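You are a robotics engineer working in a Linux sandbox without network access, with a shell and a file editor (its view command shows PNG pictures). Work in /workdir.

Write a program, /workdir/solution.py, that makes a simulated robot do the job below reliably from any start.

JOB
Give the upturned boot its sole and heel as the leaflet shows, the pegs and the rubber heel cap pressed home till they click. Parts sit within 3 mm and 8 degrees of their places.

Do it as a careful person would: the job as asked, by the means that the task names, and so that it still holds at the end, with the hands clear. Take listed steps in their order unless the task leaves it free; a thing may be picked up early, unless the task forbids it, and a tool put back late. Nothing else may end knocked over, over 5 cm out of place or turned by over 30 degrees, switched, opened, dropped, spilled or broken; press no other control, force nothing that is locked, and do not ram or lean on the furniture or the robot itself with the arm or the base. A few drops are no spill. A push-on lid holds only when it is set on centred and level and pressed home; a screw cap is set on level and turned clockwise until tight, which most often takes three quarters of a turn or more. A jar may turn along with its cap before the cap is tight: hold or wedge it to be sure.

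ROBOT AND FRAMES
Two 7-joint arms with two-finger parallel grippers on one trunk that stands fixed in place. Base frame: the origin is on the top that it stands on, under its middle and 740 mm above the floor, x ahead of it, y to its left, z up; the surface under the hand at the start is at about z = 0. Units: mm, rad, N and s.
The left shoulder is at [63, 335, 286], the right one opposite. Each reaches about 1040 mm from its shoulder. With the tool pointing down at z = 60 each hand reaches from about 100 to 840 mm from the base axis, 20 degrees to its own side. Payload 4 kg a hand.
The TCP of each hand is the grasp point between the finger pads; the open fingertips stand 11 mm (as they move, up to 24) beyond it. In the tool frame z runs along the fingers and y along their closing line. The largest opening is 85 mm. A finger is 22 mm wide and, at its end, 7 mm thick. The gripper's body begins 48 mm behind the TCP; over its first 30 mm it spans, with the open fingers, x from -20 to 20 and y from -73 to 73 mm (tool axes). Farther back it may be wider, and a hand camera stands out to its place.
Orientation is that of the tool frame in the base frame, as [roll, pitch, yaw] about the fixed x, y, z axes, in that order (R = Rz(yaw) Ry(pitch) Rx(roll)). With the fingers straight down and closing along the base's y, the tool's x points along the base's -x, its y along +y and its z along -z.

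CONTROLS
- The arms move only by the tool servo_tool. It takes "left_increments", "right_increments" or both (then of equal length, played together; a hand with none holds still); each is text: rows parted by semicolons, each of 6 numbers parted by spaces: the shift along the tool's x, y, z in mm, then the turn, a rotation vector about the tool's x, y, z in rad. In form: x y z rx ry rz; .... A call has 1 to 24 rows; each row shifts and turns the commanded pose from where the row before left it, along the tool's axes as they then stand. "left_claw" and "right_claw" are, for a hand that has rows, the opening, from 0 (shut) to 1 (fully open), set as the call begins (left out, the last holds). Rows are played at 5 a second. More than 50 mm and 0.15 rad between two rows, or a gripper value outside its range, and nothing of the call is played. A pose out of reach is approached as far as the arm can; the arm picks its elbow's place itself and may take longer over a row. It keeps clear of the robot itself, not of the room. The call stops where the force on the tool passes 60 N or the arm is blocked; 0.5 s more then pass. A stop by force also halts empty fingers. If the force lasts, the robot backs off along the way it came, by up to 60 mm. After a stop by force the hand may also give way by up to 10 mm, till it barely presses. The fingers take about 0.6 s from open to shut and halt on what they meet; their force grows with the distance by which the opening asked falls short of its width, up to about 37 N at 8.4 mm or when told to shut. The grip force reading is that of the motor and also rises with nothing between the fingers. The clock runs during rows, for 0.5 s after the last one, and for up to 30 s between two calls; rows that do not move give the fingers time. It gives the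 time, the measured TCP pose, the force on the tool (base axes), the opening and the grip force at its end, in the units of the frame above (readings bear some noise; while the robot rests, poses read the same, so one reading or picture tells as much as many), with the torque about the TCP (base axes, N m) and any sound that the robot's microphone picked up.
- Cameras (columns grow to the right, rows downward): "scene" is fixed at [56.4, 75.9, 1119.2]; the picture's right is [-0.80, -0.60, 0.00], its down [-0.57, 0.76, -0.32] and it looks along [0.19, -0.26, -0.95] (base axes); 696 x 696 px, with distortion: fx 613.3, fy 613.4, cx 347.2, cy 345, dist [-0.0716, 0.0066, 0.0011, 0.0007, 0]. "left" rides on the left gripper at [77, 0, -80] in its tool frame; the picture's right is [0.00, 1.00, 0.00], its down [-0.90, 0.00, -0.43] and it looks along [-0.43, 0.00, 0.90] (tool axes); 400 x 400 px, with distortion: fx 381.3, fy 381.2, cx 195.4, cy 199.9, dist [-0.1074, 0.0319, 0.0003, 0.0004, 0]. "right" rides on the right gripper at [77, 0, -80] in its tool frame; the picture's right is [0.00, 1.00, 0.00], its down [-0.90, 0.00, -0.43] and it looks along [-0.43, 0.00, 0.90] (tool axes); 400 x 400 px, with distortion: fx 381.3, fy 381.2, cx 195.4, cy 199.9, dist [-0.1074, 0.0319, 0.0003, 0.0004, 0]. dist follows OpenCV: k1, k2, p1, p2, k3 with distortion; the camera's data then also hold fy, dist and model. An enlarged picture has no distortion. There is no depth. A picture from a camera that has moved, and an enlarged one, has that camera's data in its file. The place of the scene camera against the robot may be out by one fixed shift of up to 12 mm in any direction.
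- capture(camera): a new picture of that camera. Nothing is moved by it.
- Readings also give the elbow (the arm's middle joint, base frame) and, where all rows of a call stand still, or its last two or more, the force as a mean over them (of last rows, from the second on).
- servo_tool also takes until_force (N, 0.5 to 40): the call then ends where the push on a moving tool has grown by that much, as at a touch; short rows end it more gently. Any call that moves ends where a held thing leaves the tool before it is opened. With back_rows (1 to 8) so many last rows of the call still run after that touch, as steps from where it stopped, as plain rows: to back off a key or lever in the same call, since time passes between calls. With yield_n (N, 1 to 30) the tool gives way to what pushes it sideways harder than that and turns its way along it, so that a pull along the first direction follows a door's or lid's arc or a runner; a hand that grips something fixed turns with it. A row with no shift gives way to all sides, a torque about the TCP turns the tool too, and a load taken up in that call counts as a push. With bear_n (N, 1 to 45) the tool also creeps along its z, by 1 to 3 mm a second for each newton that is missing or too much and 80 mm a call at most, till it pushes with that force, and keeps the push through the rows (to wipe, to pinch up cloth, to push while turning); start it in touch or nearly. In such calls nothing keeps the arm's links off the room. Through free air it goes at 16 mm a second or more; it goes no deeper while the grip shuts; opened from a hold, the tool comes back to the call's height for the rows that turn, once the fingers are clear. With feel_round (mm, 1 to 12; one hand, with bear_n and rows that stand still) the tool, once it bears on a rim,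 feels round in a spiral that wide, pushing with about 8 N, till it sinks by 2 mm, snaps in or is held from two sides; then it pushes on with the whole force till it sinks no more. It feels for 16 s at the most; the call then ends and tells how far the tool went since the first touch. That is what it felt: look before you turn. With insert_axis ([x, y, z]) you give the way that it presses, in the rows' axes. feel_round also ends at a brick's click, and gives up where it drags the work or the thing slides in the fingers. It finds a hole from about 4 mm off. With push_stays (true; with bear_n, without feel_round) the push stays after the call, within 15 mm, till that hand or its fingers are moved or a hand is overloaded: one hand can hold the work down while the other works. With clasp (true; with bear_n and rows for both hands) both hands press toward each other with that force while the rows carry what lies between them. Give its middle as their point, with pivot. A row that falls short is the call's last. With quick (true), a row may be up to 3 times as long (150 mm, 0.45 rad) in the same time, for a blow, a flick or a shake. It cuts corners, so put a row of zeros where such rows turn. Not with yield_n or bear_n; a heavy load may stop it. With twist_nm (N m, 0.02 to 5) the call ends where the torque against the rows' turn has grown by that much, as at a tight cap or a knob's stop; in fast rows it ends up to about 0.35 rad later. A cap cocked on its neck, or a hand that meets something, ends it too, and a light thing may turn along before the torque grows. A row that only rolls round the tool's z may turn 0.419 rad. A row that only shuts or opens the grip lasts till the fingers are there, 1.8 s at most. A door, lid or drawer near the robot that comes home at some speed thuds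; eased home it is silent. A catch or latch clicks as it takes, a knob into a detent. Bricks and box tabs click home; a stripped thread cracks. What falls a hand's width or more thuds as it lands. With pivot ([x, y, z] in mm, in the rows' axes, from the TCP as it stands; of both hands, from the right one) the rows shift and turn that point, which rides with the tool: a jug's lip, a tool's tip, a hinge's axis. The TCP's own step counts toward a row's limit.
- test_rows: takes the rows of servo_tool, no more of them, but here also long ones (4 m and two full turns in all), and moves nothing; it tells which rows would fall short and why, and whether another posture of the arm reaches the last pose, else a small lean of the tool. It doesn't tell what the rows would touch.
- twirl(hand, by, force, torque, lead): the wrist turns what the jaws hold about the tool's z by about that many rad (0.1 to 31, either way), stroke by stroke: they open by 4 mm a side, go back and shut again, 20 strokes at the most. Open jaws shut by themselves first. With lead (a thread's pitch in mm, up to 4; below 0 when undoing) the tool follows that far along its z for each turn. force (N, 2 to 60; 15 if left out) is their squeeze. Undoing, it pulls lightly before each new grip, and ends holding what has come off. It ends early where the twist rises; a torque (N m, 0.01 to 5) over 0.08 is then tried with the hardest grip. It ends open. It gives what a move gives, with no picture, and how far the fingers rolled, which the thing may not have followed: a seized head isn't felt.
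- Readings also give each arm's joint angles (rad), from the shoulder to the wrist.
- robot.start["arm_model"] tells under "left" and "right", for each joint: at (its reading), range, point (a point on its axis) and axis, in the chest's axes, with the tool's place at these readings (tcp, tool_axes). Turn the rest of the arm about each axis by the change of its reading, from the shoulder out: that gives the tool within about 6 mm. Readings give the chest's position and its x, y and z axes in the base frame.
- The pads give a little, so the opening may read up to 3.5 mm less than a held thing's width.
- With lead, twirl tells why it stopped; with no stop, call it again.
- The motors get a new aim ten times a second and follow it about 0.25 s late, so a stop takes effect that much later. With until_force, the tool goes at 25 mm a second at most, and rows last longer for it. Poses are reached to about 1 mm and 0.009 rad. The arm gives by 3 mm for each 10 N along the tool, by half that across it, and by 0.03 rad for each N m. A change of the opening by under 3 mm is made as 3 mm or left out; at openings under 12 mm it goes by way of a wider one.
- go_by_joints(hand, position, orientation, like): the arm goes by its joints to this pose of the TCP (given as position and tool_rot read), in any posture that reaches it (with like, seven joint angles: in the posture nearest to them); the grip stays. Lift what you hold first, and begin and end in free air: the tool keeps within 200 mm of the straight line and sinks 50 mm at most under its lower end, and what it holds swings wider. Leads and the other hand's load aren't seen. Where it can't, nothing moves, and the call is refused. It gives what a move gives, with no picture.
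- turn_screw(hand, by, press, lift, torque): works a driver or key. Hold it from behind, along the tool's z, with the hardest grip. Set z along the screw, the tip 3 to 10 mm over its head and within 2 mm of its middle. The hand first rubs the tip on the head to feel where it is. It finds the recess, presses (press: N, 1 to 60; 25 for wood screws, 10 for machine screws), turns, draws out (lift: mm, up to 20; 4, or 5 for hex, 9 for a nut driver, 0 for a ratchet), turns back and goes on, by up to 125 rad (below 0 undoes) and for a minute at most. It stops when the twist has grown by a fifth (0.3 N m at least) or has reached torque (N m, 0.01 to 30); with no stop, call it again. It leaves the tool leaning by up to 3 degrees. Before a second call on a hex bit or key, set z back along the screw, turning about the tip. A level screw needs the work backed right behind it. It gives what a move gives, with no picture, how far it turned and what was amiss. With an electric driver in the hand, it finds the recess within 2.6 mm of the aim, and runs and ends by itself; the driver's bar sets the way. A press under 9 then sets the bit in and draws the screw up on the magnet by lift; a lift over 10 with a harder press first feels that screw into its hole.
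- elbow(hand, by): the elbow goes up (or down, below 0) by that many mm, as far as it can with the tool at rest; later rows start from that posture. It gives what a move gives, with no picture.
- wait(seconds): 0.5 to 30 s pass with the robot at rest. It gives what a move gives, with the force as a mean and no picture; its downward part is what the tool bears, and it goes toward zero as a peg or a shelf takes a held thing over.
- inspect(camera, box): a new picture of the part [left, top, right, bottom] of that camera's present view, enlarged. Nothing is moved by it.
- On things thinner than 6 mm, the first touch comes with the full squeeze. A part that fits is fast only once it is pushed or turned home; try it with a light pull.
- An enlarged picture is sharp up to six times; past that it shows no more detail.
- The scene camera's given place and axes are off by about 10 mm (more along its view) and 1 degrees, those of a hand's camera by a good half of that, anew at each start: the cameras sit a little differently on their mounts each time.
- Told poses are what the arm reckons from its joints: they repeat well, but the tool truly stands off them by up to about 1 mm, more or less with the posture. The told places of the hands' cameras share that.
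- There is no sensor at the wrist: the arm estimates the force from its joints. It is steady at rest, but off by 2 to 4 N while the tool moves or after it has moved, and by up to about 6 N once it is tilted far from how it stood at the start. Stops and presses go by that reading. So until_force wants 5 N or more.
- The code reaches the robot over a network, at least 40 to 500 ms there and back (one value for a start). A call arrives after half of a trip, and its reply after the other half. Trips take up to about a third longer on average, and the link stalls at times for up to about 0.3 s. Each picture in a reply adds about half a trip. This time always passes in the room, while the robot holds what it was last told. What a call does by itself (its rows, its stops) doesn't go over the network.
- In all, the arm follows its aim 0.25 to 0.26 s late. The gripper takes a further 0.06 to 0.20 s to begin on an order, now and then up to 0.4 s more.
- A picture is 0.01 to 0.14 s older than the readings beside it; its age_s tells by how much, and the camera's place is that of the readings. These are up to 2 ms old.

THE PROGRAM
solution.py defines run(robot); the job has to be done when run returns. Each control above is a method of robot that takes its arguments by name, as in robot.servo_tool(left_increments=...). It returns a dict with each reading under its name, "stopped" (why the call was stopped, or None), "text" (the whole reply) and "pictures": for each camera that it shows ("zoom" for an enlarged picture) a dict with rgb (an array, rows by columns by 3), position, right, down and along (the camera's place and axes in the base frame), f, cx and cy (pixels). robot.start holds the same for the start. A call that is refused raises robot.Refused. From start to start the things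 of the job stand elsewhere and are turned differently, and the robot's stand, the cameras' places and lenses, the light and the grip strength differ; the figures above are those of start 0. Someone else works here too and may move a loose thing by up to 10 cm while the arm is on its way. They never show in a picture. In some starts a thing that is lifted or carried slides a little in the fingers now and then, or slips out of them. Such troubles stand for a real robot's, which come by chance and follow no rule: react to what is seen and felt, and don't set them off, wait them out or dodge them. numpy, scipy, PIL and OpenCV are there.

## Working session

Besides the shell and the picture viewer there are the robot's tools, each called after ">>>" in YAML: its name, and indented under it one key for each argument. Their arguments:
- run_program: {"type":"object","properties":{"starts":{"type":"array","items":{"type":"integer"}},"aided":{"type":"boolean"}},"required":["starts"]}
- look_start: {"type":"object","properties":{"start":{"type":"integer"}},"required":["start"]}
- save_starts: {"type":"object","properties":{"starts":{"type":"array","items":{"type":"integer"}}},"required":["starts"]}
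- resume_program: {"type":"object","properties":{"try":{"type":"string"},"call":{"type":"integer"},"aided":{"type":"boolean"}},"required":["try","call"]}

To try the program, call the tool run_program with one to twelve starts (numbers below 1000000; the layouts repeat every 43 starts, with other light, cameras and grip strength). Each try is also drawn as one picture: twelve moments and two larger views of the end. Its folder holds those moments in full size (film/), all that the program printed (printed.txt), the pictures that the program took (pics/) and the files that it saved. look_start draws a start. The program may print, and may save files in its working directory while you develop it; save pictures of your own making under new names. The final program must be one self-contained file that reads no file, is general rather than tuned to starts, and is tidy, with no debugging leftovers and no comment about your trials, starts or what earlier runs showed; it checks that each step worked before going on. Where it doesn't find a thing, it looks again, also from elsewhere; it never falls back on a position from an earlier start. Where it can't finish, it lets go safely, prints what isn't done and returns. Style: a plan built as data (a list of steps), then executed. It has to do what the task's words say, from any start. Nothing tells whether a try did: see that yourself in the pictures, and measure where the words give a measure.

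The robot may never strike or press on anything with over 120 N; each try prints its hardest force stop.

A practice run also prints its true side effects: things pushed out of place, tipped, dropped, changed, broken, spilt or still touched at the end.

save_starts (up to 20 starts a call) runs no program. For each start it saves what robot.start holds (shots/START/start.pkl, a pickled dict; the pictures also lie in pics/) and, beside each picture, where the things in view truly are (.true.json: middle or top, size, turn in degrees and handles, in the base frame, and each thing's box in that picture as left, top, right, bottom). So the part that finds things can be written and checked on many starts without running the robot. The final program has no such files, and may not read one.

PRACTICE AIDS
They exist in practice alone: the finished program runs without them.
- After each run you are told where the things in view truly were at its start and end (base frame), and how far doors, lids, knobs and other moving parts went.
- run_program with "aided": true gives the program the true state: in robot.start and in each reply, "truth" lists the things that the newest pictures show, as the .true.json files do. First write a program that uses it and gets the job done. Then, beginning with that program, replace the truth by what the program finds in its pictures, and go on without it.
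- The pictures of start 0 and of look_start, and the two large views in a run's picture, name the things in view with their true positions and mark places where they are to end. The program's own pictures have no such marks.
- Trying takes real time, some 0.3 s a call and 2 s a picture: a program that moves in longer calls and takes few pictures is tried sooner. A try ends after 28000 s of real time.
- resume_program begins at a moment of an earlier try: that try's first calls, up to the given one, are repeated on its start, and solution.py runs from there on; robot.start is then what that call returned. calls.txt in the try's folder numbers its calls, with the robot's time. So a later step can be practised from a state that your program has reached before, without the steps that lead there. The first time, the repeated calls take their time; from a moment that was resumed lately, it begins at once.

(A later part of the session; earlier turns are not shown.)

```bash
cd /workdir; cat dev/p1_*.py dev/p2_*.py dev/p3_*.py
```

```text
"""Gives the upturned boot its pegs, shank, filler, soles, heel lifts and heel cap.

The hands' cameras find each part by its colour and outline and measure its pose by its edges. Each part is measured
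where it lies, again in the fingers, and once more on the boot. Lengths are in mm, poses are 4 x 4 matrices.
"""
from collections import namedtuple
from itertools import product

import cv2
import numpy as np
from scipy.interpolate import CubicSpline
from scipy.linalg import block_diag
from scipy.ndimage import gaussian_filter1d
from scipy.optimize import least_squares
from scipy.spatial.transform import Rotation


# ---------------------------------------------------------------------------------------------------------- geometry

UP = np.array([0.0, 0.0, 1.0])
DEGREE = np.pi / 180


def first(choice):
    return choice[0]


def length(vectors):
    return np.linalg.norm(vectors, axis=-1)


def unit(vectors):
    return np.asarray(vectors, float) / np.maximum(length(vectors), 1e-9)[..., None]


def turn(vector):
    """The rotation matrix of a rotation vector."""
    return cv2.Rodrigues(np.asarray(vector, float))[0]


def pose(rotation=np.eye(3), position=(0, 0, 0)):
    matrix = np.eye(4)
    matrix[:3, :3], matrix[:3, 3] = rotation, position
    return matrix


def move(x=0.0, y=0.0, z=0.0, roll=0.0, pitch=0.0, yaw=0.0):
    return pose(turn([0, 0, yaw]) @ turn([0, pitch, 0]) @ turn([roll, 0, 0]), (x, y, z))


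def nudge(step):
    """The pose of a shift and a rotation vector."""
    return pose(turn(step[3:]), step[:3])


def inverse(frame):
    return pose(frame[:3, :3].T, -frame[:3, :3].T @ frame[:3, 3])


def apply(frame, points):
    return np.asarray(points, float) @ frame[:3, :3].T + frame[:3, 3]


def gap(start, end):
    """The shift and the rotation vector that lead from one pose to another, in the axes of the first."""
    between = inverse(start) @ end
    return np.r_[between[:3, 3], Rotation.from_matrix(between[:3, :3]).as_rotvec()]


def raised(frame, height):
    return move(z=height) @ frame


def backed(tool, distance):
    return tool @ move(z=-distance)


def heading(frame):
    return np.arctan2(frame[1, 0], frame[0, 0])


def roll_pitch_yaw(frame):
    rest = turn(-heading(frame) * UP) @ frame[:3, :3]
    return np.array([np.arctan2(-rest[1, 2], rest[1, 1]), np.arctan2(-rest[2, 0], rest[0, 0]), heading(frame)])


def downward(yaw=0.0, pitch=0.0):
    """A tool that points down with its camera's side toward yaw; a positive pitch swings the fingers to that side."""
    return move(yaw=yaw, roll=np.pi) @ move(pitch=pitch)


def box_distance(points, low, high):
    """Signed distance of points from a box."""
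    beyond = np.maximum(np.subtract(low, points), np.subtract(points, high))
    return length(np.maximum(beyond, 0)) + np.minimum(beyond.max(-1), 0)


def rod_distance(points, start, end):
    """Distance of points from a straight piece of line."""
    axis, offset = np.subtract(end, start), points - np.asarray(start, float)
    return length(offset - np.clip(offset @ axis / (axis @ axis), 0, 1)[..., None] * axis)


# ------------------------------------------------------------------------------------------------------------ shapes
# The boot's frame has its origin in the rear peg hole, x toward the toe and z up. Soles, lifts and the cap have theirs
# under their rear hole, the other parts under their middle.

INSOLE = [(-12.4, 0), (-11, -9.2), (-5.4, -16.1), (5, -20.6), (20, -23.7), (40, -25.7), (58, -26.9), (76, -28.5),
          (94, -29.8), (112, -30.1), (130.1, -28.5), (146.4, -24.3), (158.6, -18.2), (167, -10.7), (171, -0.1),
          (170.6, 10.2), (165.5, 19.4), (155.9, 25.4), (141.9, 29.8), (126, 31.5), (110, 31.4), (93.9, 29.5),
          (77.9, 26.9), (66, 25.1), (56, 24.5), (40, 24.6), (20, 23.5), (5, 20.7), (-5.4, 16.1), (-11, 9.2)]
HOLES = [(22, -12), (22, 12), (0, 0)]
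BREAST = 36.0           # where the flat front of the heel lies
SEAT_HEIGHT = 142.6     # of the boot's heel seat above the table
RAMP = np.arctan2(9.42, 54.7)
PEG_LENGTH, PEG_RADIUS, PEG_CHAMFER, PEG_DEPTH = 34.5, 3.0, 1.2, 8.0
PEG_TOP = PEG_LENGTH - PEG_DEPTH

# A colour as log(red / green), log(blue / green) and log(green), each less that of the table, and their tolerances.
Colour = namedtuple("Colour", "red blue light hue_spread light_spread shiny", defaults=(0.06, 0.35, False))


def arch(x):
    """Height of the insole along the boot."""
    return np.interp(x, [39.3, 94, 141, 241], [0, 9.42, 9.42, -4.2])


def resample(loop, spacing):
    """Evenly spaced points along a closed polygon."""
    loop = np.vstack([loop, loop[:1]])
    run = np.r_[0, np.cumsum(length(np.diff(loop, axis=0)))]
    spots = np.linspace(0, run[-1], int(run[-1] / spacing), endpoint=False)
    return np.c_[np.interp(spots, run, loop[:, 0]), np.interp(spots, run, loop[:, 1])]


def sole_outline(margin):
    knots = np.array(INSOLE + INSOLE[:1])
    run = np.r_[0, np.cumsum(length(np.diff(knots, axis=0)))]
    curve, spots = CubicSpline(run, knots, bc_type="periodic"), np.arange(0, run[-1], 0.5)
    return curve(spots) + margin * unit(curve(spots, 1))[:, ::-1] * [1, -1]


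def heel_outline(margin):
    outline = sole_outline(margin)
    return outline[outline[:, 0] <= BREAST + 0.25]


def rounded_box(x, y, size_x, size_y, radius):
    angles = (np.arange(64) + 0.5) * np.pi / 32
    ring = np.c_[np.cos(angles), np.sin(angles)]
    return (x, y) + np.sign(ring) * (size_x / 2 - radius, size_y / 2 - radius) + radius * ring


def peg_holes(radius):
    return [rounded_box(x, y, 2 * radius, 2 * radius, radius) for x, y in HOLES]


class Plate:
    """A flat or arched part, given by the outlines in its upper face (all anticlockwise)."""

    shading = 0.6       # how much the log of the brightness varies over it

    def __init__(self, outline, thickness, colour, holes=(), pockets=(), arched=False, top=None):
        self.outline, self.holes, self.thickness, self.colour = outline, holes, thickness, colour
        self.top = thickness if top is None else top
        self.arched = arched
        self.size = np.ptp(outline[:, 0])
        self.middle = self.on_top((outline.min(0) + outline.max(0))[None] / 2)[0]
        loops = [(outline, 1, 1.2 + self.size / 80)] + [(loop, -1, 1.3) for loop in holes]
        edges = []
        for loop, side, spacing in loops + [(loop, -1, 4.0) for loop in pockets]:
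            fine = self.on_top(resample(loop, spacing / 4))
            tangents = unit(np.roll(fine, -1, axis=0) - np.roll(fine, 1, axis=0))
            edges.append(np.c_[fine, tangents, side * np.cross(tangents, UP), np.full(len(fine), side > 0)][::4])
        edges = np.vstack(edges)
        self.points, self.tangents, self.outward = edges[:, :3], edges[:, 3:6], edges[:, 6:9]
        self.walls = edges[:, 9] * thickness
        self.inner = (self.points - 2.0 * self.outward)[self.walls > 0]

    def on_top(self, places):
        return np.c_[places, self.top + self.arched * arch(places[:, 0])]

    def reshaped(self, along, across):
        """The part with its length and its width scaled; -1 across turns it over."""
        sign, centre = int(np.sign(across)), self.middle[:2] * [1, 0]
        outline, *holes = [(loop[::sign] - centre) * [along, across] + centre for loop in [self.outline, *self.holes]]
        return Plate(outline, self.thickness, self.colour, holes, arched=sign * self.arched)

    def edges(self, eye):
        """Points on the edges seen from the eye, their tangents, outward directions and the walls under them."""
        return self.points, self.tangents, self.outward, self.walls


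class Peg:
    """A chamfered dowel along z."""

    colour, arched, shading = Colour(0.42, -0.2, -0.05, 0.12, 0.5), False, 3.0
    size = top = PEG_LENGTH
    middle = PEG_LENGTH / 2 * UP
    inner = np.outer(np.arange(2, PEG_LENGTH - 1), UP)

    def edges(self, eye):
        """The silhouette from the eye: two straight sides and the two rounded ends."""
        view = unit(self.middle - eye)
        side = unit(np.cross(view, UP))
        along = np.cross(side, view)
        heights = np.outer(np.linspace(2, PEG_LENGTH - 2, 26), UP)
        points = [heights + PEG_RADIUS * side, heights - PEG_RADIUS * side]
        outward = [np.tile(side, (26, 1)), np.tile(-side, (26, 1))]
        angles = np.linspace(25, 155, 9) * DEGREE
        for end, sign in ((0, -1), (PEG_LENGTH, 1)):
            normals = np.outer(np.cos(angles), side) + sign * np.outer(np.sin(angles), along)
            spokes = unit(normals * [1, 1, 0])
            face = end * UP + (PEG_RADIUS - PEG_CHAMFER) * spokes
            shoulder = (end - sign * PEG_CHAMFER) * UP + PEG_RADIUS * spokes
            points.append(np.where(np.sum((face - shoulder) * normals, axis=1, keepdims=True) > 0, face, shoulder))
            outward.append(normals)
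        points, outward = np.vstack(points), np.vstack(outward)
        tangents = np.cross(view, outward)
        tangents[:52] = UP
        return points, tangents, outward, np.zeros(len(points))


BOOT = Plate(sole_outline(0), 7.0, Colour(0.33, -0.175, 0.27), peg_holes(3.25), arched=True, top=0,
             pockets=[rounded_box(66.5, 0, 52, 14, 3.2), rounded_box(118, 3.5, 44, 42, 8.2)])
PEG_BLOCK = Plate(rounded_box(0, 0, 140, 40, 0.5), 16.0, Colour(0.125, 0.155, 0.03, 0.05))
PEG = Peg()
LYING = move(-PEG_LENGTH / 2, 0, PEG_RADIUS, pitch=np.pi / 2)       # a peg's pose when it lies on the origin
# How a loose peg looks from above, lying and standing, with its pose in that outline's frame.
PEG_OUTLINES = [(Plate(rounded_box(0, 0, PEG_LENGTH, 6, 1), PEG_RADIUS, PEG.colour), LYING),
                (Plate(rounded_box(0, 0, 7, 7, 3.5), 25.0, PEG.colour), move())]
SHANK = Plate(rounded_box(0, 0, 50, 12, 3.1), 1.5, Colour(0.17, 0.12, 0.45, 0.035, 0.4, shiny=True))
CORK = Plate(rounded_box(0, 0, 42, 40, 8.3), 4.0, Colour(0.48, -0.33, 0.03, 0.08))
MIDSOLE = Plate(sole_outline(1.5), 4.0, Colour(0.48, -0.32, 0.1, 0.07), peg_holes(3.5), arched=True)
OUTSOLE = Plate(sole_outline(1.5), 4.5, Colour(0.25, 0.115, -0.68), peg_holes(3.5), arched=True)
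BROWN_LIFT = Plate(heel_outline(0.5), 4.4, Colour(0.55, -0.085, -0.5, 0.08), peg_holes(3.55))
CREAM_LIFT = Plate(heel_outline(-0.33), 4.4, Colour(0.26, -0.085, 0.46), peg_holes(3.55))
RED_LIFT = Plate(heel_outline(-1.1), 4.4, Colour(0.92, 0.01, -0.66, 0.14), peg_holes(3.55))
CAP = Plate(heel_outline(-1.63), 6.6, Colour(0.245, 0.115, -0.65))


# ------------------------------------------------------------------------------------------------------------ vision

# A measured pose, its covariance (shift and turn about the shape's middle), the share of the shape's edges that were
# found, and how far they lie off in the last picture.
Fit = namedtuple("Fit", "pose doubt support misfit")
Hint = namedtuple("Hint", "score pose")


def fingertip(width):
    """How far the fingertips stand beyond the TCP at an opening."""
    return np.sqrt(57.15 ** 2 - (width / 2 - 5.3) ** 2) - 32.5


def camera_pose(data):
    axes = np.c_[data["right"], data["down"], data["along"]]
    return pose(Rotation.from_matrix(axes).as_matrix(), data["position"])


def shades(rgb):
    """log(red / green), log(blue / green) and log(green) of colours."""
    logs = np.log(np.maximum(rgb, 0) + 4)
    return np.stack([logs[..., 0] - logs[..., 1], logs[..., 2] - logs[..., 1], logs[..., 1]], axis=-1)


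class Lens:
    """What is learned about one camera: the error of its mount and the hue in which it shows the table."""

    def __init__(self):
        self.error = np.eye(4)
        self.hues = np.empty((0, 2))
        self.table_hue = np.array([-0.2, -0.1])

    def learn_hue(self, picture):
        hues = picture.shades[::6, ::6, :2].reshape(-1, 2)
        self.hues = np.vstack([self.hues, hues[(hues[:, 0] < -0.06) & (hues[:, 1] < 0.04)]])
        if len(self.hues) > 400:
            greenness = -self.hues.sum(1)
            self.table_hue = np.median(self.hues[greenness >= np.percentile(greenness, 70)], axis=0)
            for _ in range(4):
                self.table_hue = self.hues[length(self.hues - self.table_hue) < 0.06].mean(0)


class Picture:
    """One picture with its camera's geometry. tool and width place the fingers; balls stand for arms in the view."""

    def __init__(self, data, lens, tool=None, width=None, balls=np.empty((0, 4))):
        self.lens, self.tool, self.width = lens, tool, width
        self.told = camera_pose(data)
        self.focal = np.array([data["f"], data.get("fy", data["f"])])
        self.centre = np.array([data["cx"], data["cy"]]) - 0.5
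        self.distortion = np.array(data.get("dist", np.zeros(5)))
        self.rgb = cv2.GaussianBlur(np.float32(data["rgb"]), (0, 0), 0.6)
        self.shades = shades(cv2.GaussianBlur(self.rgb, (0, 0), 0.8))
        grid = np.stack(np.meshgrid(*[np.linspace(0, len(self.rgb) - 1, 80)] * 2), axis=-1)
        rays, offsets = self.rays(grid), balls[:, :3] - self.camera[:3, 3]
        hidden = self.behind_fingers(self.camera[:3, 3] + 300 * rays)
        hidden |= np.any(rays @ offsets.T > np.sqrt(np.maximum(length(offsets) ** 2 - balls[:, 3] ** 2, 0)), axis=1)
        self.clear = cv2.resize(np.float32(~hidden).reshape(80, 80), self.rgb.shape[1::-1])

    @property
    def camera(self):
        return self.told @ self.lens.error

    def project(self, points):
        """Pixels of points; those far off the view come out as -1."""
        local = apply(inverse(self.camera), points)
        depth = np.maximum(local[..., 2], 1e-3)
        x, y = local[..., 0] / depth, local[..., 1] / depth
        (k1, k2, p1, p2, _), r = self.distortion, x * x + y * y
        gain = 1 + k1 * r + k2 * r * r
        flat = np.stack([x * gain + 2 * p1 * x * y + p2 * (r + 2 * x * x),
                         y * gain + 2 * p2 * x * y + p1 * (r + 2 * y * y)], axis=-1)
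        return np.where((r < 1.2)[..., None], flat * self.focal + self.centre, -1).astype(np.float32)

    def behind_fingers(self, points):
        hidden = np.zeros(points.shape[:-1], bool)
        if self.tool is not None:
            eye = apply(inverse(self.tool), self.camera[:3, 3])
            rays = apply(inverse(self.tool), points) - eye + 1e-6
            half, tip = self.width / 2, fingertip(self.width)
            for side, (deep, low) in product((1, -1), ((9, tip + 0.7), (16, tip - 5), (30, tip - 32))):
                corners = np.array([[-12, side * (half - 0.3), -60], [12, side * (half + deep), low]]) - eye
                first, second = corners[0] / rays, corners[1] / rays
                enter, leave = np.minimum(first, second).max(-1), np.maximum(first, second).min(-1)
                hidden |= (enter < leave) & (enter < 1)
        return hidden

    def sample(self, image, points):
        """The values of an image of this picture at a grid of points, and which of the points are in the frame."""
        pixels = self.project(points)
        inside = np.all((pixels >= 0) & (pixels <= np.array(image.shape[1::-1]) - 1), axis=-1)
        values = cv2.remap(image, pixels.reshape(len(points), -1, 2), None, cv2.INTER_LINEAR)
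        return values.reshape(points.shape[:-1] + image.shape[2:]), inside

    def table(self):
        """Which pixels show the table."""
        return (length(self.shades[..., :2] - self.lens.table_hue) < 0.06) & (self.clear > 0.9)

    def likeness(self, colour):
        """How well each pixel matches a colour, from 0 to 1. A shiny one also counts by standing out from its ground."""
        misfit = hue_misfit = (length(self.shades[..., :2] - self.lens.table_hue - colour[:2]) / colour.hue_spread) ** 2
        table = self.table()
        if table.mean() > 0.04:
            light = self.shades[..., 2] - np.median(self.shades[..., 2][table])
            misfit = hue_misfit + ((light - colour.light) / colour.light_spread) ** 2
        glare = (self.rgb.min(-1) > 225) & (colour.light > 0.35)
        match = np.maximum(1 / (1 + (misfit / 2) ** 2), 0.8 * glare)
        if colour.shiny:
            change = self.shades - shades(np.float32(cv2.medianBlur(np.uint8(self.rgb), 61)))
            contrast = (length(change[..., :2]) / 0.05) ** 2 + (np.maximum(change[..., 2], 0) / 0.1) ** 2
            match = (match + np.maximum(1 / (1 + (hue_misfit / 3.3) ** 2), glare) * contrast / (1 + contrast)) / 2
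        return np.float32(match * self.clear)

    def rays(self, pixels):
        matrix = np.array([[self.focal[0], 0, self.centre[0]], [0, self.focal[1], self.centre[1]], [0, 0, 1]])
        flat = cv2.undistortPoints(np.float64(pixels).reshape(-1, 1, 2), matrix, self.distortion).reshape(-1, 2)
        return unit(np.c_[flat, np.ones(len(flat))]) @ self.camera[:3, :3].T

    def ground(self, mask, height=0.0):
        """Where the rays of the marked pixels meet a level plane; those that run nearly level are left out."""
        rays, eye = self.rays(np.argwhere(mask)[:, ::-1]) if mask.any() else np.empty((0, 3)), self.camera[:3, 3]
        rays = rays[rays[:, 2] < -0.3]
        return eye + rays * ((height - eye[2]) / rays[:, 2:])

    def trace(self, shape, frame, reach, keep):
        """Looks across each edge of a posed shape for where the shape's own colour ends.

        Gives the edge points and their directions across the view, how far out the edge was found, how far out the
        foot of its wall would show, how distinct it is, and the size of a pixel.
        """
        eye = apply(inverse(frame), self.camera[:3, 3])
        points, tangents, outward, walls = shape.edges(eye)
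        across = unit(np.cross(tangents, points - eye))
        across *= np.sign(np.sum(across * outward, axis=1))[:, None]
        foot = np.maximum(-walls * across[:, 2], 0)
        pixel = length(shape.middle - eye) / self.focal[0]
        step = max(pixel / 2, reach / 16)
        offsets = np.arange(-reach - 7 * step, reach + foot.max() + 7 * step, step)
        lines = points[:, None] + offsets[:, None] * across[:, None]
        strips = lines[:, :, None] + np.linspace(-1, 1, 5)[:, None] * max(pixel, 0.6) * tangents[:, None, None]
        colours, inside = self.sample(self.rgb, apply(frame, strips))
        profile = colours.mean(2)

        def in_view(spots):
            return ~self.behind_fingers(apply(frame, spots)) & keep(spots)

        own, shown = self.sample(self.rgb, apply(frame, shape.inner)[:, None])
        shown = shown[:, 0] & in_view(shape.inner)
        seen = inside.all((1, 2)) & in_view(points) & in_view(points + (0.4 + pixel) * across) & (shown.sum() > 3)
        if not seen.any():
            return np.empty((0, 10))
        change = np.log(profile + 10) - np.log(np.median(own[shown, 0], axis=0) + 10)
        light = change.mean(-1, keepdims=True)
        change = (change - light) / 0.11 + light / shape.shading
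        rise = length(gaussian_filter1d(change, 2.0, axis=1, order=1, mode="nearest"))
        rise = rise / np.hypot(1, rise / 0.25) / (1 + np.sum(np.roll(change, 5, axis=1) ** 2, axis=-1))
        astray = offsets - np.clip(offsets, 0, foot[:, None])
        peak = (rise * np.exp(-(astray / (reach + step)) ** 2))[:, 5:-7].argmax(1) + 5
        rows = np.arange(len(points))
        distinct = np.clip(rise[rows, peak] / 0.04, 0, 1)
        slope = length(gaussian_filter1d(profile, 2.0, axis=1, order=1, mode="nearest"))
        for _ in range(4):
            peak = peak - 1 + slope[rows[:, None], peak[:, None] + [-1, 0, 1]].argmax(1)
        before, top, after = slope[rows[:, None], peak[:, None] + [-1, 0, 1]].T
        found = offsets[peak] + step * np.clip((after - before) / np.maximum(4 * top - 2 * (before + after), 1e-6), -1, 1)
        return np.c_[points, across, found, foot, distinct, np.full(len(points), pixel)][seen]


def everywhere(points):
    return np.ones(points.shape[:-1], bool)


def doubt(x, y, z, roll, pitch, yaw):
    return np.diag(np.square([x, y, z, roll, pitch, yaw]))


def doubt_at(frame, spread):
    """A covariance of shift and turn as it shows in another frame of the same rigid body."""
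    rotation, position = frame[:3, :3].T, frame[:3, 3]
    change = np.block([[rotation, rotation @ np.cross(position, np.eye(3))], [np.zeros((3, 3)), rotation]])
    return change @ spread @ change.T


def fit(shape, pictures, guess, guess_doubt, reach=4.0, keep=everywhere):
    """The pose near a guess that lays a shape's edges on those in some pictures. keep picks the points that can show.

    The last picture counts as exact. The others may be shifted against it by what an arm errs, and the shape may show
    a little fatter or thinner than it is. The support is that of the picture which agrees least.
    """
    about, frame, earlier = move(*shape.middle), guess, pictures[:-1]
    slack = [0.12] + [0.4 if picture.lens is pictures[-1].lens else 1.5 for picture in earlier for _ in range(3)]
    prior = block_diag(np.linalg.inv(guess_doubt), np.diag(1 / np.square(slack)))
    step = np.zeros(len(prior))
    for round_ in range(9):
        span = max(reach * 0.68 ** round_, max(slack) + 0.4)
        traces = [picture.trace(shape, frame, span, keep) for picture in pictures]
        if min(map(len, traces)) < 6:
            return Fit(guess, guess_doubt, 0.0, np.inf)
        edges, source = np.vstack(traces), np.repeat(np.arange(len(traces)), [len(trace) for trace in traces])
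        points, across, (found, foot, distinct, pixel) = edges[:, :3], edges[:, 3:6], edges[:, 6:].T
        slopes = np.column_stack([across, np.cross(points - shape.middle, across), np.ones(len(edges))]
                                 + [across * (source == index)[:, None] for index in range(len(earlier))])
        noise = 0.08 + 0.25 * pixel
        trust = np.minimum(1, 30 / np.bincount(source)[source]) * distinct / noise ** 2
        drift = np.r_[gap(guess @ about, frame @ about), np.zeros(len(slack))]
        step[:6] = 0
        for scale in span * np.array([0.8, 0.5, 0.3, 0.3]):
            miss = found - slopes @ step
            miss -= np.clip(miss, 0, foot) if round_ < 2 else foot * (miss > foot / 2)
            weights = trust / (1 + (miss / np.maximum(scale, 1.5 * noise)) ** 2) ** 2
            firmness = slopes.T @ (weights[:, None] * slopes) + prior
            step += np.linalg.solve(firmness, slopes.T @ (weights * miss) - prior @ (drift + step))
        frame = frame @ about @ nudge(step[:6]) @ inverse(about)
    agrees = (np.abs(miss) < 3 * noise) & (distinct > 0.5)
    return Fit(frame, np.linalg.inv(firmness)[:6, :6], np.min(np.bincount(source, agrees) / np.bincount(source)),
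               np.minimum(np.abs(miss), 0.4)[source == len(earlier)].mean())


def relief(picture, frame, half_length, half_width):
    """How uneven the brightness is across a strip round the origin of a frame."""
    across = np.linspace(-1, 1, 60)
    strip = [[(x, y * half_width, 0) for x in np.linspace(-half_length, half_length, 30)] for y in across]
    profile = picture.sample(picture.shades, apply(frame, strip))[0][..., 2].mean(1)
    return np.std(profile - np.polyval(np.polyfit(across, profile, 2), across))


def open_hole(picture, frame):
    """Whether a picture shows an empty peg hole at the origin of a frame."""
    circle = np.array([(np.cos(angle), np.sin(angle), 0) for angle in np.arange(12) * np.pi / 6])
    inside, around = np.median(picture.sample(picture.shades, apply(frame, [1.2 * circle, 7 * circle]))[0][..., 2], axis=1)
    return inside < around - 0.8


def spot(shape, picture, height, near=None, radius=0.0, count=3):
    """The best places for a level shape whose top is at a height, by colour: anywhere in the picture, or near a point."""
    cell = max(0.8, shape.size / 100)
    margin = shape.size / 2 + 12
    likeness = picture.likeness(shape.colour)
    if near is None:
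        extent = picture.ground(cv2.blur(likeness, (3, 3)) > 0.4, height)[:, :2]
        if len(extent) < 8:
            return []
        low, high = np.maximum(extent.min(0), -700) - margin, np.minimum(extent.max(0), 850) + margin
    else:
        low, high = near[:2] - radius - margin, near[:2] + radius + margin
    if np.any(high - low < 2 * margin):
        return []
    x, y = np.meshgrid(np.arange(low[0], high[0] + cell, cell), np.arange(low[1], high[1] + cell, cell))
    plane = np.stack([x, y, np.full_like(x, height)], axis=-1)
    view, inside = picture.sample(likeness, plane)
    view *= inside
    half = int(margin / cell)
    best, best_yaw = -1.0, 0.0
    for yaw in np.arange(0, 360, 6) * DEGREE:
        score = cv2.matchTemplate(view, stencil(shape, yaw, cell, half), cv2.TM_CCORR)
        best, best_yaw = np.maximum(score, best), np.where(score > best, yaw, best_yaw)
    hints = []
    for _ in range(count):
        _, score, _, (column, row) = cv2.minMaxLoc(best)
        place = move(*plane[row + half, column + half], yaw=best_yaw[row, column]) @ move(*-shape.middle)
        hints.append(Hint(score, place))
        cv2.circle(best, (column, row), int(0.5 * shape.size / cell), -1, -1)
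    return [hint for hint in hints if hint.score > 0.15]


def stencil(shape, yaw, cell, half):
    """Weights that add up the likeness inside a turned shape and take off that around it and in its holes."""
    def filled(loops):
        mask = np.zeros((2 * half + 1, 2 * half + 1), np.uint8)
        for loop in loops:
            corners = (loop - shape.middle[:2]) @ turn(yaw * UP)[:2, :2].T / cell + half
            cv2.fillPoly(mask, [np.int32(np.round(corners * 16))], 1, shift=4)
        return mask > 0

    body, holes = filled([shape.outline]), filled(shape.holes)
    outside = cv2.distanceTransform(np.uint8(~body), cv2.DIST_L2, 3) * cell
    ring, body = (outside > 2) & (outside < 9), body & ~holes
    return np.float32(body / body.sum() - 1.6 * ring / ring.sum() - 0.12 * holes / max(holes.sum(), 1))
```

```bash
cd /workdir; cat dev/p4_*.py
```

```text
# -------------------------------------------------------------------------------------------------------------- room

CLUTTER = 42.0          # nothing loose on the table stands higher
LEAFLET_WIDTH, LEAFLET_DEPTH, LEAFLET_HEIGHT = 420.0, 193.0, 265.0
PAPER = Colour(0.23, 0.08, 0.7, 0.09, 0.3)


class Room:
    """The obstacles: the robot's own stand, the boot, the leaflet, and walls wherever no table top has been seen."""

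    def __init__(self, shoulders):
        self.shoulders = shoulders
        self.boot = self.leaflet = self.walls = None
        self.pegs = []
        self.table = np.array([shoulder[:2] + offset for shoulder in shoulders for offset in ([90, 90], [0, 110])] * 9)
        self.paper_edge = np.empty((0, 2))
        self.space = None

    def note(self, picture):
        """Takes in where a picture shows bare table, and where white paper borders on it."""
        table = np.uint8(picture.table())
        if table.mean() > 0.04:
            sparse = np.zeros(table.shape, bool)
            sparse[::5, ::5] = True
            bare = cv2.erode(table, np.ones((5, 5))) > 0
            border = (cv2.dilate(np.uint8(bare), np.ones((15, 15))) > 0) & (picture.likeness(PAPER) > 0.5)
            self.table = np.vstack([self.table, picture.ground(bare & sparse)[:, :2]])
            self.paper_edge = np.vstack([self.paper_edge, picture.ground(border)[:, :2]])
        cells = np.uint8(np.histogram2d(*self.table.T, [np.arange(-900, 901, 10)] * 2)[0] > 0)
        self.space = 10 * cv2.distanceTransform(cv2.morphologyEx(cells, cv2.MORPH_CLOSE, np.ones((3, 3))), cv2.DIST_L2, 3)
        if self.boot is not None:
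            ahead = heading(self.boot) + np.pi / 2
            angles = ahead + np.arange(-20, 115, 5) * DEGREE
            normals = np.c_[np.cos(angles), np.sin(angles)]
            self.leaflet = self.find_leaflet(ahead) or self.leaflet
            offsets = np.sort(self.table @ normals.T, axis=0)[-8]
            if self.leaflet is not None:
                frame, right, left = self.leaflet
                back = apply(frame, (LEAFLET_DEPTH - 20, (right + left) / 2, 0))
                offsets = np.maximum(offsets, normals @ back[:2])
            self.walls = normals, offsets

    def find_leaflet(self, ahead):
        """The frame of the leaflet's lower edge, which is the first long white edge behind the boot, and its ends."""
        lines = []
        for yaw in ahead + np.arange(-25, 26) * DEGREE:
            frame = move(*self.boot[:2, 3], yaw=yaw)
            depth, side = ((self.paper_edge - frame[:2, 3]) @ frame[:2, :2]).T
            cells = np.histogram2d(depth, side, [np.arange(100, 480, 4), np.arange(-700, 500, 10)])[0] > 0
            runs = (cells[1:] | cells[:-1]).sum(1)
            lines += [(104 + 4 * index, run, frame) for index, run in enumerate(runs) if run >= 13]
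        if not lines:
            return None
        nearest = min(line[0] for line in lines)
        depth, _, frame = max((line for line in lines if line[0] < nearest + 110), key=lambda line: line[1])
        frame = frame @ move(x=depth)
        depth, side = ((self.paper_edge - frame[:2, 3]) @ frame[:2, :2]).T
        first, middle, last = np.percentile(side[np.abs(depth) < 5], [3, 50, 97])
        depth, side = ((self.table - frame[:2, 3]) @ frame[:2, :2]).T
        beside = side[(depth > 25) & (depth < 70)]
        right = max(beside[beside < middle].max(initial=-np.inf), min(last - LEAFLET_WIDTH, first) - 10)
        left = min(beside[beside > middle].min(initial=np.inf), max(first + LEAFLET_WIDTH, last) + 10)
        return frame, right, left

    def free_space(self, points):
        """How far the bare table reaches round the places under some points."""
        cells = np.clip((points[..., :2] + 900) // 10, 0, len(self.space) - 1).astype(int)
        return self.space[cells[..., 0], cells[..., 1]]

    def boot_distance(self, points):
        if self.boot is None:
            return points[:, 2] - 200
        local = apply(inverse(self.boot), points)
        distances = [box_distance(local, (-25, -55, -150), (144, 55, -131)),
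                     box_distance(local, (-17, -32, -150), (80, 32, -1)),
                     box_distance(local, (60, -34, -45), (174, 35, 4))]
        distances += [rod_distance(local, (*hole, 0), (*hole, PEG_TOP - 2)) - PEG_RADIUS for hole in self.pegs]
        return np.min(distances, axis=0)

    def leaflet_distance(self, points):
        if self.leaflet is None:
            return points[:, 2] - LEAFLET_HEIGHT - 10
        frame, right, left = self.leaflet
        x, y, z = apply(inverse(frame), points).T
        face = (z * LEAFLET_DEPTH - x * LEAFLET_HEIGHT) / np.hypot(LEAFLET_DEPTH, LEAFLET_HEIGHT)
        return np.max([face, z - LEAFLET_HEIGHT, right - y, y - left], axis=0) - 10

    def body_distance(self, points):
        """How far points are from the boot and from the robot's own stand."""
        distances = [rod_distance(points, (0, 0, 0), (0, 0, 70)) - 55,
                     box_distance(points, (-120, -42, 80), (62, 42, 135)),
                     rod_distance(points, (0, 0, 100), (-60, 0, 1100)) - 40]
        distances += [rod_distance(points, shoulder * [1, 1, 0], shoulder) - 76 for shoulder in self.shoulders]
        return np.min(distances + [self.boot_distance(points)] * (self.boot is not None), axis=0)

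    def distance(self, points):
        """How far points are from the nearest obstacle."""
        distances = [self.body_distance(points), self.boot_distance(points), self.leaflet_distance(points)]
        if self.walls is not None:
            normals, offsets = self.walls
            distances.append((offsets - points[:, :2] @ normals.T).min(1))
        return np.min(distances, axis=0)


# -------------------------------------------------------------------------------------------------------------- arms

FULL_OPENING = 85.0
CRUISE = 270.0          # height of the TCP on longer ways
Stop = namedtuple("Stop", "tool angles")


class Trouble(Exception):
    """Something did not go as meant; the step in hand has to start over."""


class Refusal(Trouble):
    """The robot did not move."""


class Linkage:
    """The joints of one arm."""

    def __init__(self, model, chest):
        self.zero, (self.low, self.high) = np.array(model["at"]), np.array(model["range"]).T
        self.points, self.axes = np.array(model["point"]) + chest, unit(model["axis"])
        self.tool = pose(Rotation.from_matrix(np.transpose(model["tool_axes"])).as_matrix(), model["tcp"] + chest)
        self.shoulder = np.r_[self.points[0, :2], self.points[1, 2]]

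    def forward(self, angles):
        """The tool's pose, and a point on and the axis of each joint."""
        rotation, shift = np.eye(3), np.zeros(3)
        points, axes = np.empty((7, 3)), np.empty((7, 3))
        for i in range(7):
            points[i], axes[i] = rotation @ self.points[i] + shift, rotation @ self.axes[i]
            rotation = turn(axes[i] * (angles[i] - self.zero[i])) @ rotation
            shift = points[i] - rotation @ self.points[i]
        return pose(rotation, shift) @ self.tool, points, axes

    def solve(self, target):
        """Joint angles that reach a pose with the elbow up and some room left in every joint, or None."""
        wrist = target[:3, 3] - 360 * target[:3, 2] - self.shoulder
        angles = np.array([np.sign(self.axes[0, 2]) * np.arctan2(wrist[1], wrist[0]), 0.6, 0, 1.7, 0, 0.84, 0])
        tool, _, axes = self.forward(angles)
        angles[6] = np.arctan2(np.cross(tool[:3, 0], target[:3, 0]) @ axes[6], tool[:3, 0] @ target[:3, 0])
        spare = np.array([0.1, 0.1, 0.1, 0.06, 0.1, 0.08, 0.2])
        low, high, pull = self.low + spare, self.high - spare, np.array([0, 0, 1e-3, 0, 3e-4, 0, 0])
        low[3] = 0.25
        for _ in range(40):
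            angles = np.clip(angles, low, high)
            tool, points, axes = self.forward(angles)
            error = np.r_[(target[:3, 3] - tool[:3, 3]) / 300, cv2.Rodrigues(target[:3, :3] @ tool[:3, :3].T)[0][:, 0]]
            slopes = np.c_[np.cross(axes, tool[:3, 3] - points) / 300, axes].T
            stiffness, drive = slopes.T @ slopes + np.diag(pull + 2e-4), slopes.T @ error - pull * angles
            step = np.linalg.solve(stiffness, drive)
            free = ~((angles <= low) & (step < 0) | (angles >= high) & (step > 0))
            step[:] = 0
            step[free] = np.linalg.solve(stiffness[np.ix_(free, free)], drive[free])
            if np.abs(step).max() < 1e-3:
                break
            angles = angles + step * min(1, 0.4 / np.abs(step).max())
        return np.clip(angles, low, high) if length(error) < 0.006 else None


def hand_balls(width):
    """Balls (x, y, z, radius) that fill a hand at an opening: the ends of its pads, its fingers, then its body."""
    half, tip = width / 2, fingertip(width)
    balls = [(x, side * (half + 4), tip - 4, 4) for x in (-7, 0, 7) for side in (1, -1)]
    for side in (1, -1):
        balls += [(x, side * (half + 7), tip - back, 7) for x in (-5, 5) for back in (13, 24)]
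        balls += [(0, side * (half + 13), tip - 40, 17), (0, side * (32 + half / 2), -62, 21)]
    balls += [(0, 0, -72, 26), (0, 0, -112, 42), (0, 0, -160, 44), (0, 0, -210, 45), (0, 0, -260, 48)]
    balls += [(83, 0, -95, 24), (52, 0, -110, 20), (58, 25, -153, 27), (58, -25, -153, 27), (-42, 0, -97, 27)]
    return np.array(balls, float)


PAD_BALLS, FINGER_BALLS = 6, 18
NO_BALLS = np.empty((0, 4))


def placed(frame, balls):
    return np.c_[apply(frame, balls[:, :3]), balls[:, 3]]


class Arm:
    """One arm with its hand and camera."""

    def __init__(self, robot, name):
        self.robot, self.name, self.lens = robot, name, Lens()
        self.linkage = Linkage(robot.start["arm_model"][name], np.array(robot.start["chest position"]))
        self.room = self.other = None
        self.read(robot.start)
        self.aim = self.tool
        self.clicked = False            # whether something was heard to snap in, and not to pop out again
        self.load = NO_BALLS            # balls that fill what the hand carries
        self.barred = []                # joint angles that the arm has failed to reach
        self.first_view = Picture(robot.start["pictures"][name], self.lens, self.tool, self.width)
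        self.told_mount = inverse(self.tool) @ self.first_view.told

    def read(self, reply):
        def reading(key):
            return np.array(reply[f"{self.name}_{key}"])

        self.tool = pose(Rotation.from_euler("xyz", reading("tool_rot")).as_matrix(), reading("position"))
        self.angles, self.width, self.force = reading("joint angles"), float(reading("width")), reading("ft_force")

    @property
    def mount(self):
        return self.told_mount @ self.lens.error

    def balls(self, angles, width, tool=None, loaded=True):
        """Balls that fill the hand, its load and the arm."""
        reckoned, joints, _ = self.linkage.forward(angles)
        links = np.vstack([np.linspace(joints[1], joints[3], 8)[3:], np.linspace(joints[3], joints[5], 7)[1:],
                           [(2 * joints[5] + joints[6]) / 3]])
        hand = placed(reckoned if tool is None else tool, np.vstack([hand_balls(width), self.load[:len(self.load) * loaded]]))
        return np.vstack([hand, np.c_[links, np.full(len(links), 56)]])

    def gaps(self, balls, floor=CLUTTER, alone=False):
        """The gaps between each ball and the room, a level floor and, unless alone, the other arm."""
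        gaps = [self.room.distance(balls[:, :3]), balls[:, 2] - floor]
        if not alone:
            other = self.other.balls(self.other.angles, self.other.width)
            gaps.append((length(balls[:, None, :3] - other[:, :3]) - other[:, 3] - 20).min(1))
        return gaps - balls[:, 3]

    def solve(self, target):
        angles = self.linkage.solve(target)
        return None if angles is None or any(np.abs(angles - other).max() < 0.15 for other in self.barred) else angles

    def posture(self, target, margin=12):
        """Joint angles for a pose in free air, or None."""
        angles = self.solve(target)
        width = self.width if len(self.load) else FULL_OPENING
        return angles if angles is not None and self.gaps(self.balls(angles, width)).min() > margin else None

    def way_clear(self, start, end, least):
        """Whether the arm keeps some gaps while its joints go straight from one posture to another."""
        postures = np.linspace(start, end, int(np.abs(end - start)[:6].sum() / 0.06 + abs(end - start)[6] / 0.2) + 3)
        way = np.array([self.linkage.forward(angles)[0][:3, 3] for angles in postures])
        if rod_distance(way, way[0], way[-1] + 1e-3).max() > 180 or way[:, 2].min() < min(way[[0, -1], 2]) - 40:
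            return False
        return abs(end[0] - start[0]) < 1.7 and all(np.all(self.gaps(self.balls(angles, self.width)) > least)
                                                    for offset in (2, 0, 1, 3) for angles in postures[offset::4])

    def route(self, target):
        """Stops by which the arm gets to a target without touching anything, or None.

        Ways grow from both ends, first straight up and then at random, until two of them can be joined.
        """
        ends = Stop(self.aim, self.angles), Stop(target, self.solve(target))
        if ends[1].angles is None:
            return None
        least = np.minimum(np.minimum(*[self.gaps(self.balls(end.angles, self.width)) for end in ends]) - 3, 10)
        if self.way_clear(self.angles, ends[1].angles, least):
            return ends[1:]
        trees, chance = [[[end]] for end in ends], np.random.default_rng(0)
        for trial in range(160):
            own, others = trees[trial % 2], trees[1 - trial % 2]
            way = own[chance.integers(len(own)) * (trial > 5)]
            if trial < 6:
                tool = raised(way[-1].tool, max(CRUISE + 80 * (trial // 2 - 1) - way[-1].tool[2, 3], 30))
            else:
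                tool = way[-1].tool @ nudge(gap(way[-1].tool, others[0][0].tool) * chance.uniform(-0.1, 0.4))
                tool = move(*chance.normal(20 * UP, 60)) @ tool @ move(yaw=chance.normal(0, 0.5))
            stop = Stop(tool, self.solve(tool))
            if stop.angles is not None and self.way_clear(way[-1].angles, stop.angles, least):
                own.append(way + [stop])
                for other in sorted(others, key=lambda other: (len(other) > 1) * length(other[-1].angles - stop.angles))[:3]:
                    if self.way_clear(stop.angles, other[-1].angles, least):
                        return (own[-1] + other[::-1])[::1 - 2 * (trial % 2)][1:]
        return None

    def call(self, control, **arguments):
        try:
            reply = getattr(self.robot, control)(**arguments)
        except self.robot.Refused as refusal:
            raise Refusal(f"the {self.name} arm refused a move: {refusal}") from None
        self.read(reply)
        heard = str(reply.get("heard"))
        self.clicked = "snap" in heard or self.clicked and "pop" not in heard
        return reply

    def travel(self, target):
        """Goes to a pose round the obstacles: by the joints or, where that is refused, in short straight moves."""
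        route = self.route(target)
        if route is None:
            raise Trouble(f"the {self.name} arm has no free way")
        for tool, angles in route:
            try:
                reply = self.call("go_by_joints", hand=self.name, position=tool[:3, 3].tolist(),
                                  orientation=roll_pitch_yaw(tool).tolist(), like=angles.tolist())
            except Refusal:
                self.barred.append(angles)
                postures = np.linspace(self.angles, angles, int(np.abs(angles - self.angles).max() / 0.3) + 2)
                for frame in [self.linkage.forward(posture)[0] for posture in postures[1:-1]] + [tool]:
                    self.glide(frame)
                self.barred.pop()
                continue
            self.aim = self.tool if reply["stopped"] else tool
            if reply["stopped"]:
                raise Trouble(f"the {self.name} arm was stopped on its way: {reply['stopped']}")

    def line(self, target, step=15.0, rest=0, opening=None, **options):
        """Moves the tool straight to a pose, then rests for some rows. Gives the reply."""
        start, way = self.aim, gap(self.aim, target)
        count = int(np.ceil(max(min(length(way[:3]) / step, 24 - rest), length(way[3:]) / 0.1) - 1e-6))
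        poses = [start @ nudge(way * i / count) for i in range(count)] + [target] * (1 + max(rest, count == 0))
        rows = [" ".join(f"{value:.5f}" for value in gap(*pair)) for pair in zip(poses, poses[1:])]
        options[f"{self.name}_increments"] = ";".join(rows)
        if opening is not None:
            options[f"{self.name}_claw"] = min(opening / FULL_OPENING, 1.0)
        reply = self.call("servo_tool", **options)
        self.aim = self.tool if reply["stopped"] else target
        if "now lies on" in str(reply["stopped"]) and count:
            self.aim = start @ nudge(way * (gap(start, self.tool)[:3] @ way[:3]) / (way[:3] @ way[:3]))
        return reply

    def glide(self, target, step=15.0, **options):
        """A straight move that must meet nothing. Where it ends off its target, the rest is made up once."""
        for tolerance in (2, 5):
            reply = self.line(target, step, **options)
            if reply["stopped"]:
                raise Trouble(f"the {self.name} hand was stopped on its way: {reply['stopped']}")
            if length(gap(self.tool, target)[:3]) < tolerance:
                return
            self.aim = self.tool
        self.barred.append(self.angles)
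        raise Trouble(f"the {self.name} hand did not get where it was sent")

    def open(self, width):
        return self.line(self.aim, opening=width, rest=4)

    def look(self, points=None):
        """A picture by the hand's camera: the whole view, or enlarged round some points."""
        balls = self.other.balls(self.other.angles, self.other.width)
        if points is not None:
            edge, local = len(self.first_view.rgb), apply(inverse(self.tool @ self.mount), points)
            pixels = np.clip(local[:, :2] / np.maximum(local[:, 2:], 1) * self.first_view.focal + self.first_view.centre, 0, edge)
            side = int(max(np.ptp(pixels, axis=0).max() + 16, edge / 6))
            if side < 0.85 * edge:
                corner = np.clip((pixels.min(0) + pixels.max(0) - side) / 2, 0, edge - side).astype(int)
                reply = self.robot.inspect(camera=self.name, box=np.r_[corner, corner + side].tolist())
                return Picture(reply["pictures"]["zoom"], self.lens, self.tool, self.width, balls)
        reply = self.robot.capture(camera=self.name)
        return Picture(reply["pictures"][self.name], self.lens, self.tool, self.width, balls)

    def viewpoint(self, point, distance, yaw, pitch):
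        """The tool's pose from which the camera looks at a point."""
        rotation = downward(yaw, pitch)[:3, :3]
        return pose(rotation, point - rotation @ apply(self.mount, distance * UP))

    def sees(self, tool, point):
        eye = (tool @ self.mount)[:3, 3]
        return self.room.distance(np.linspace(point, eye, 20)[3:]).min() > -5

    def view(self, point, distance, pitches=(20, 0, 40, -20, 55)):
        """Takes the camera to the handiest place from which it has a point in view. Tells whether there is one."""
        choices = []
        for (rank, pitch), yaw in product(enumerate(pitches), heading(self.aim) + np.arange(12) * np.pi / 6):
            tool = self.viewpoint(point, distance, yaw, pitch * DEGREE)
            angles = self.posture(tool) if self.sees(tool, point) else None
            if angles is not None:
                choices.append((np.abs(angles - self.angles).max() + 0.3 * abs(angles[6]) + 1.5 * rank, tool))
        for _, tool in sorted(choices, key=first)[:6]:
            if self.route(tool):
                self.travel(tool)
                if self.width < FULL_OPENING - 5:
                    self.open(FULL_OPENING)
                return True
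        return False
```

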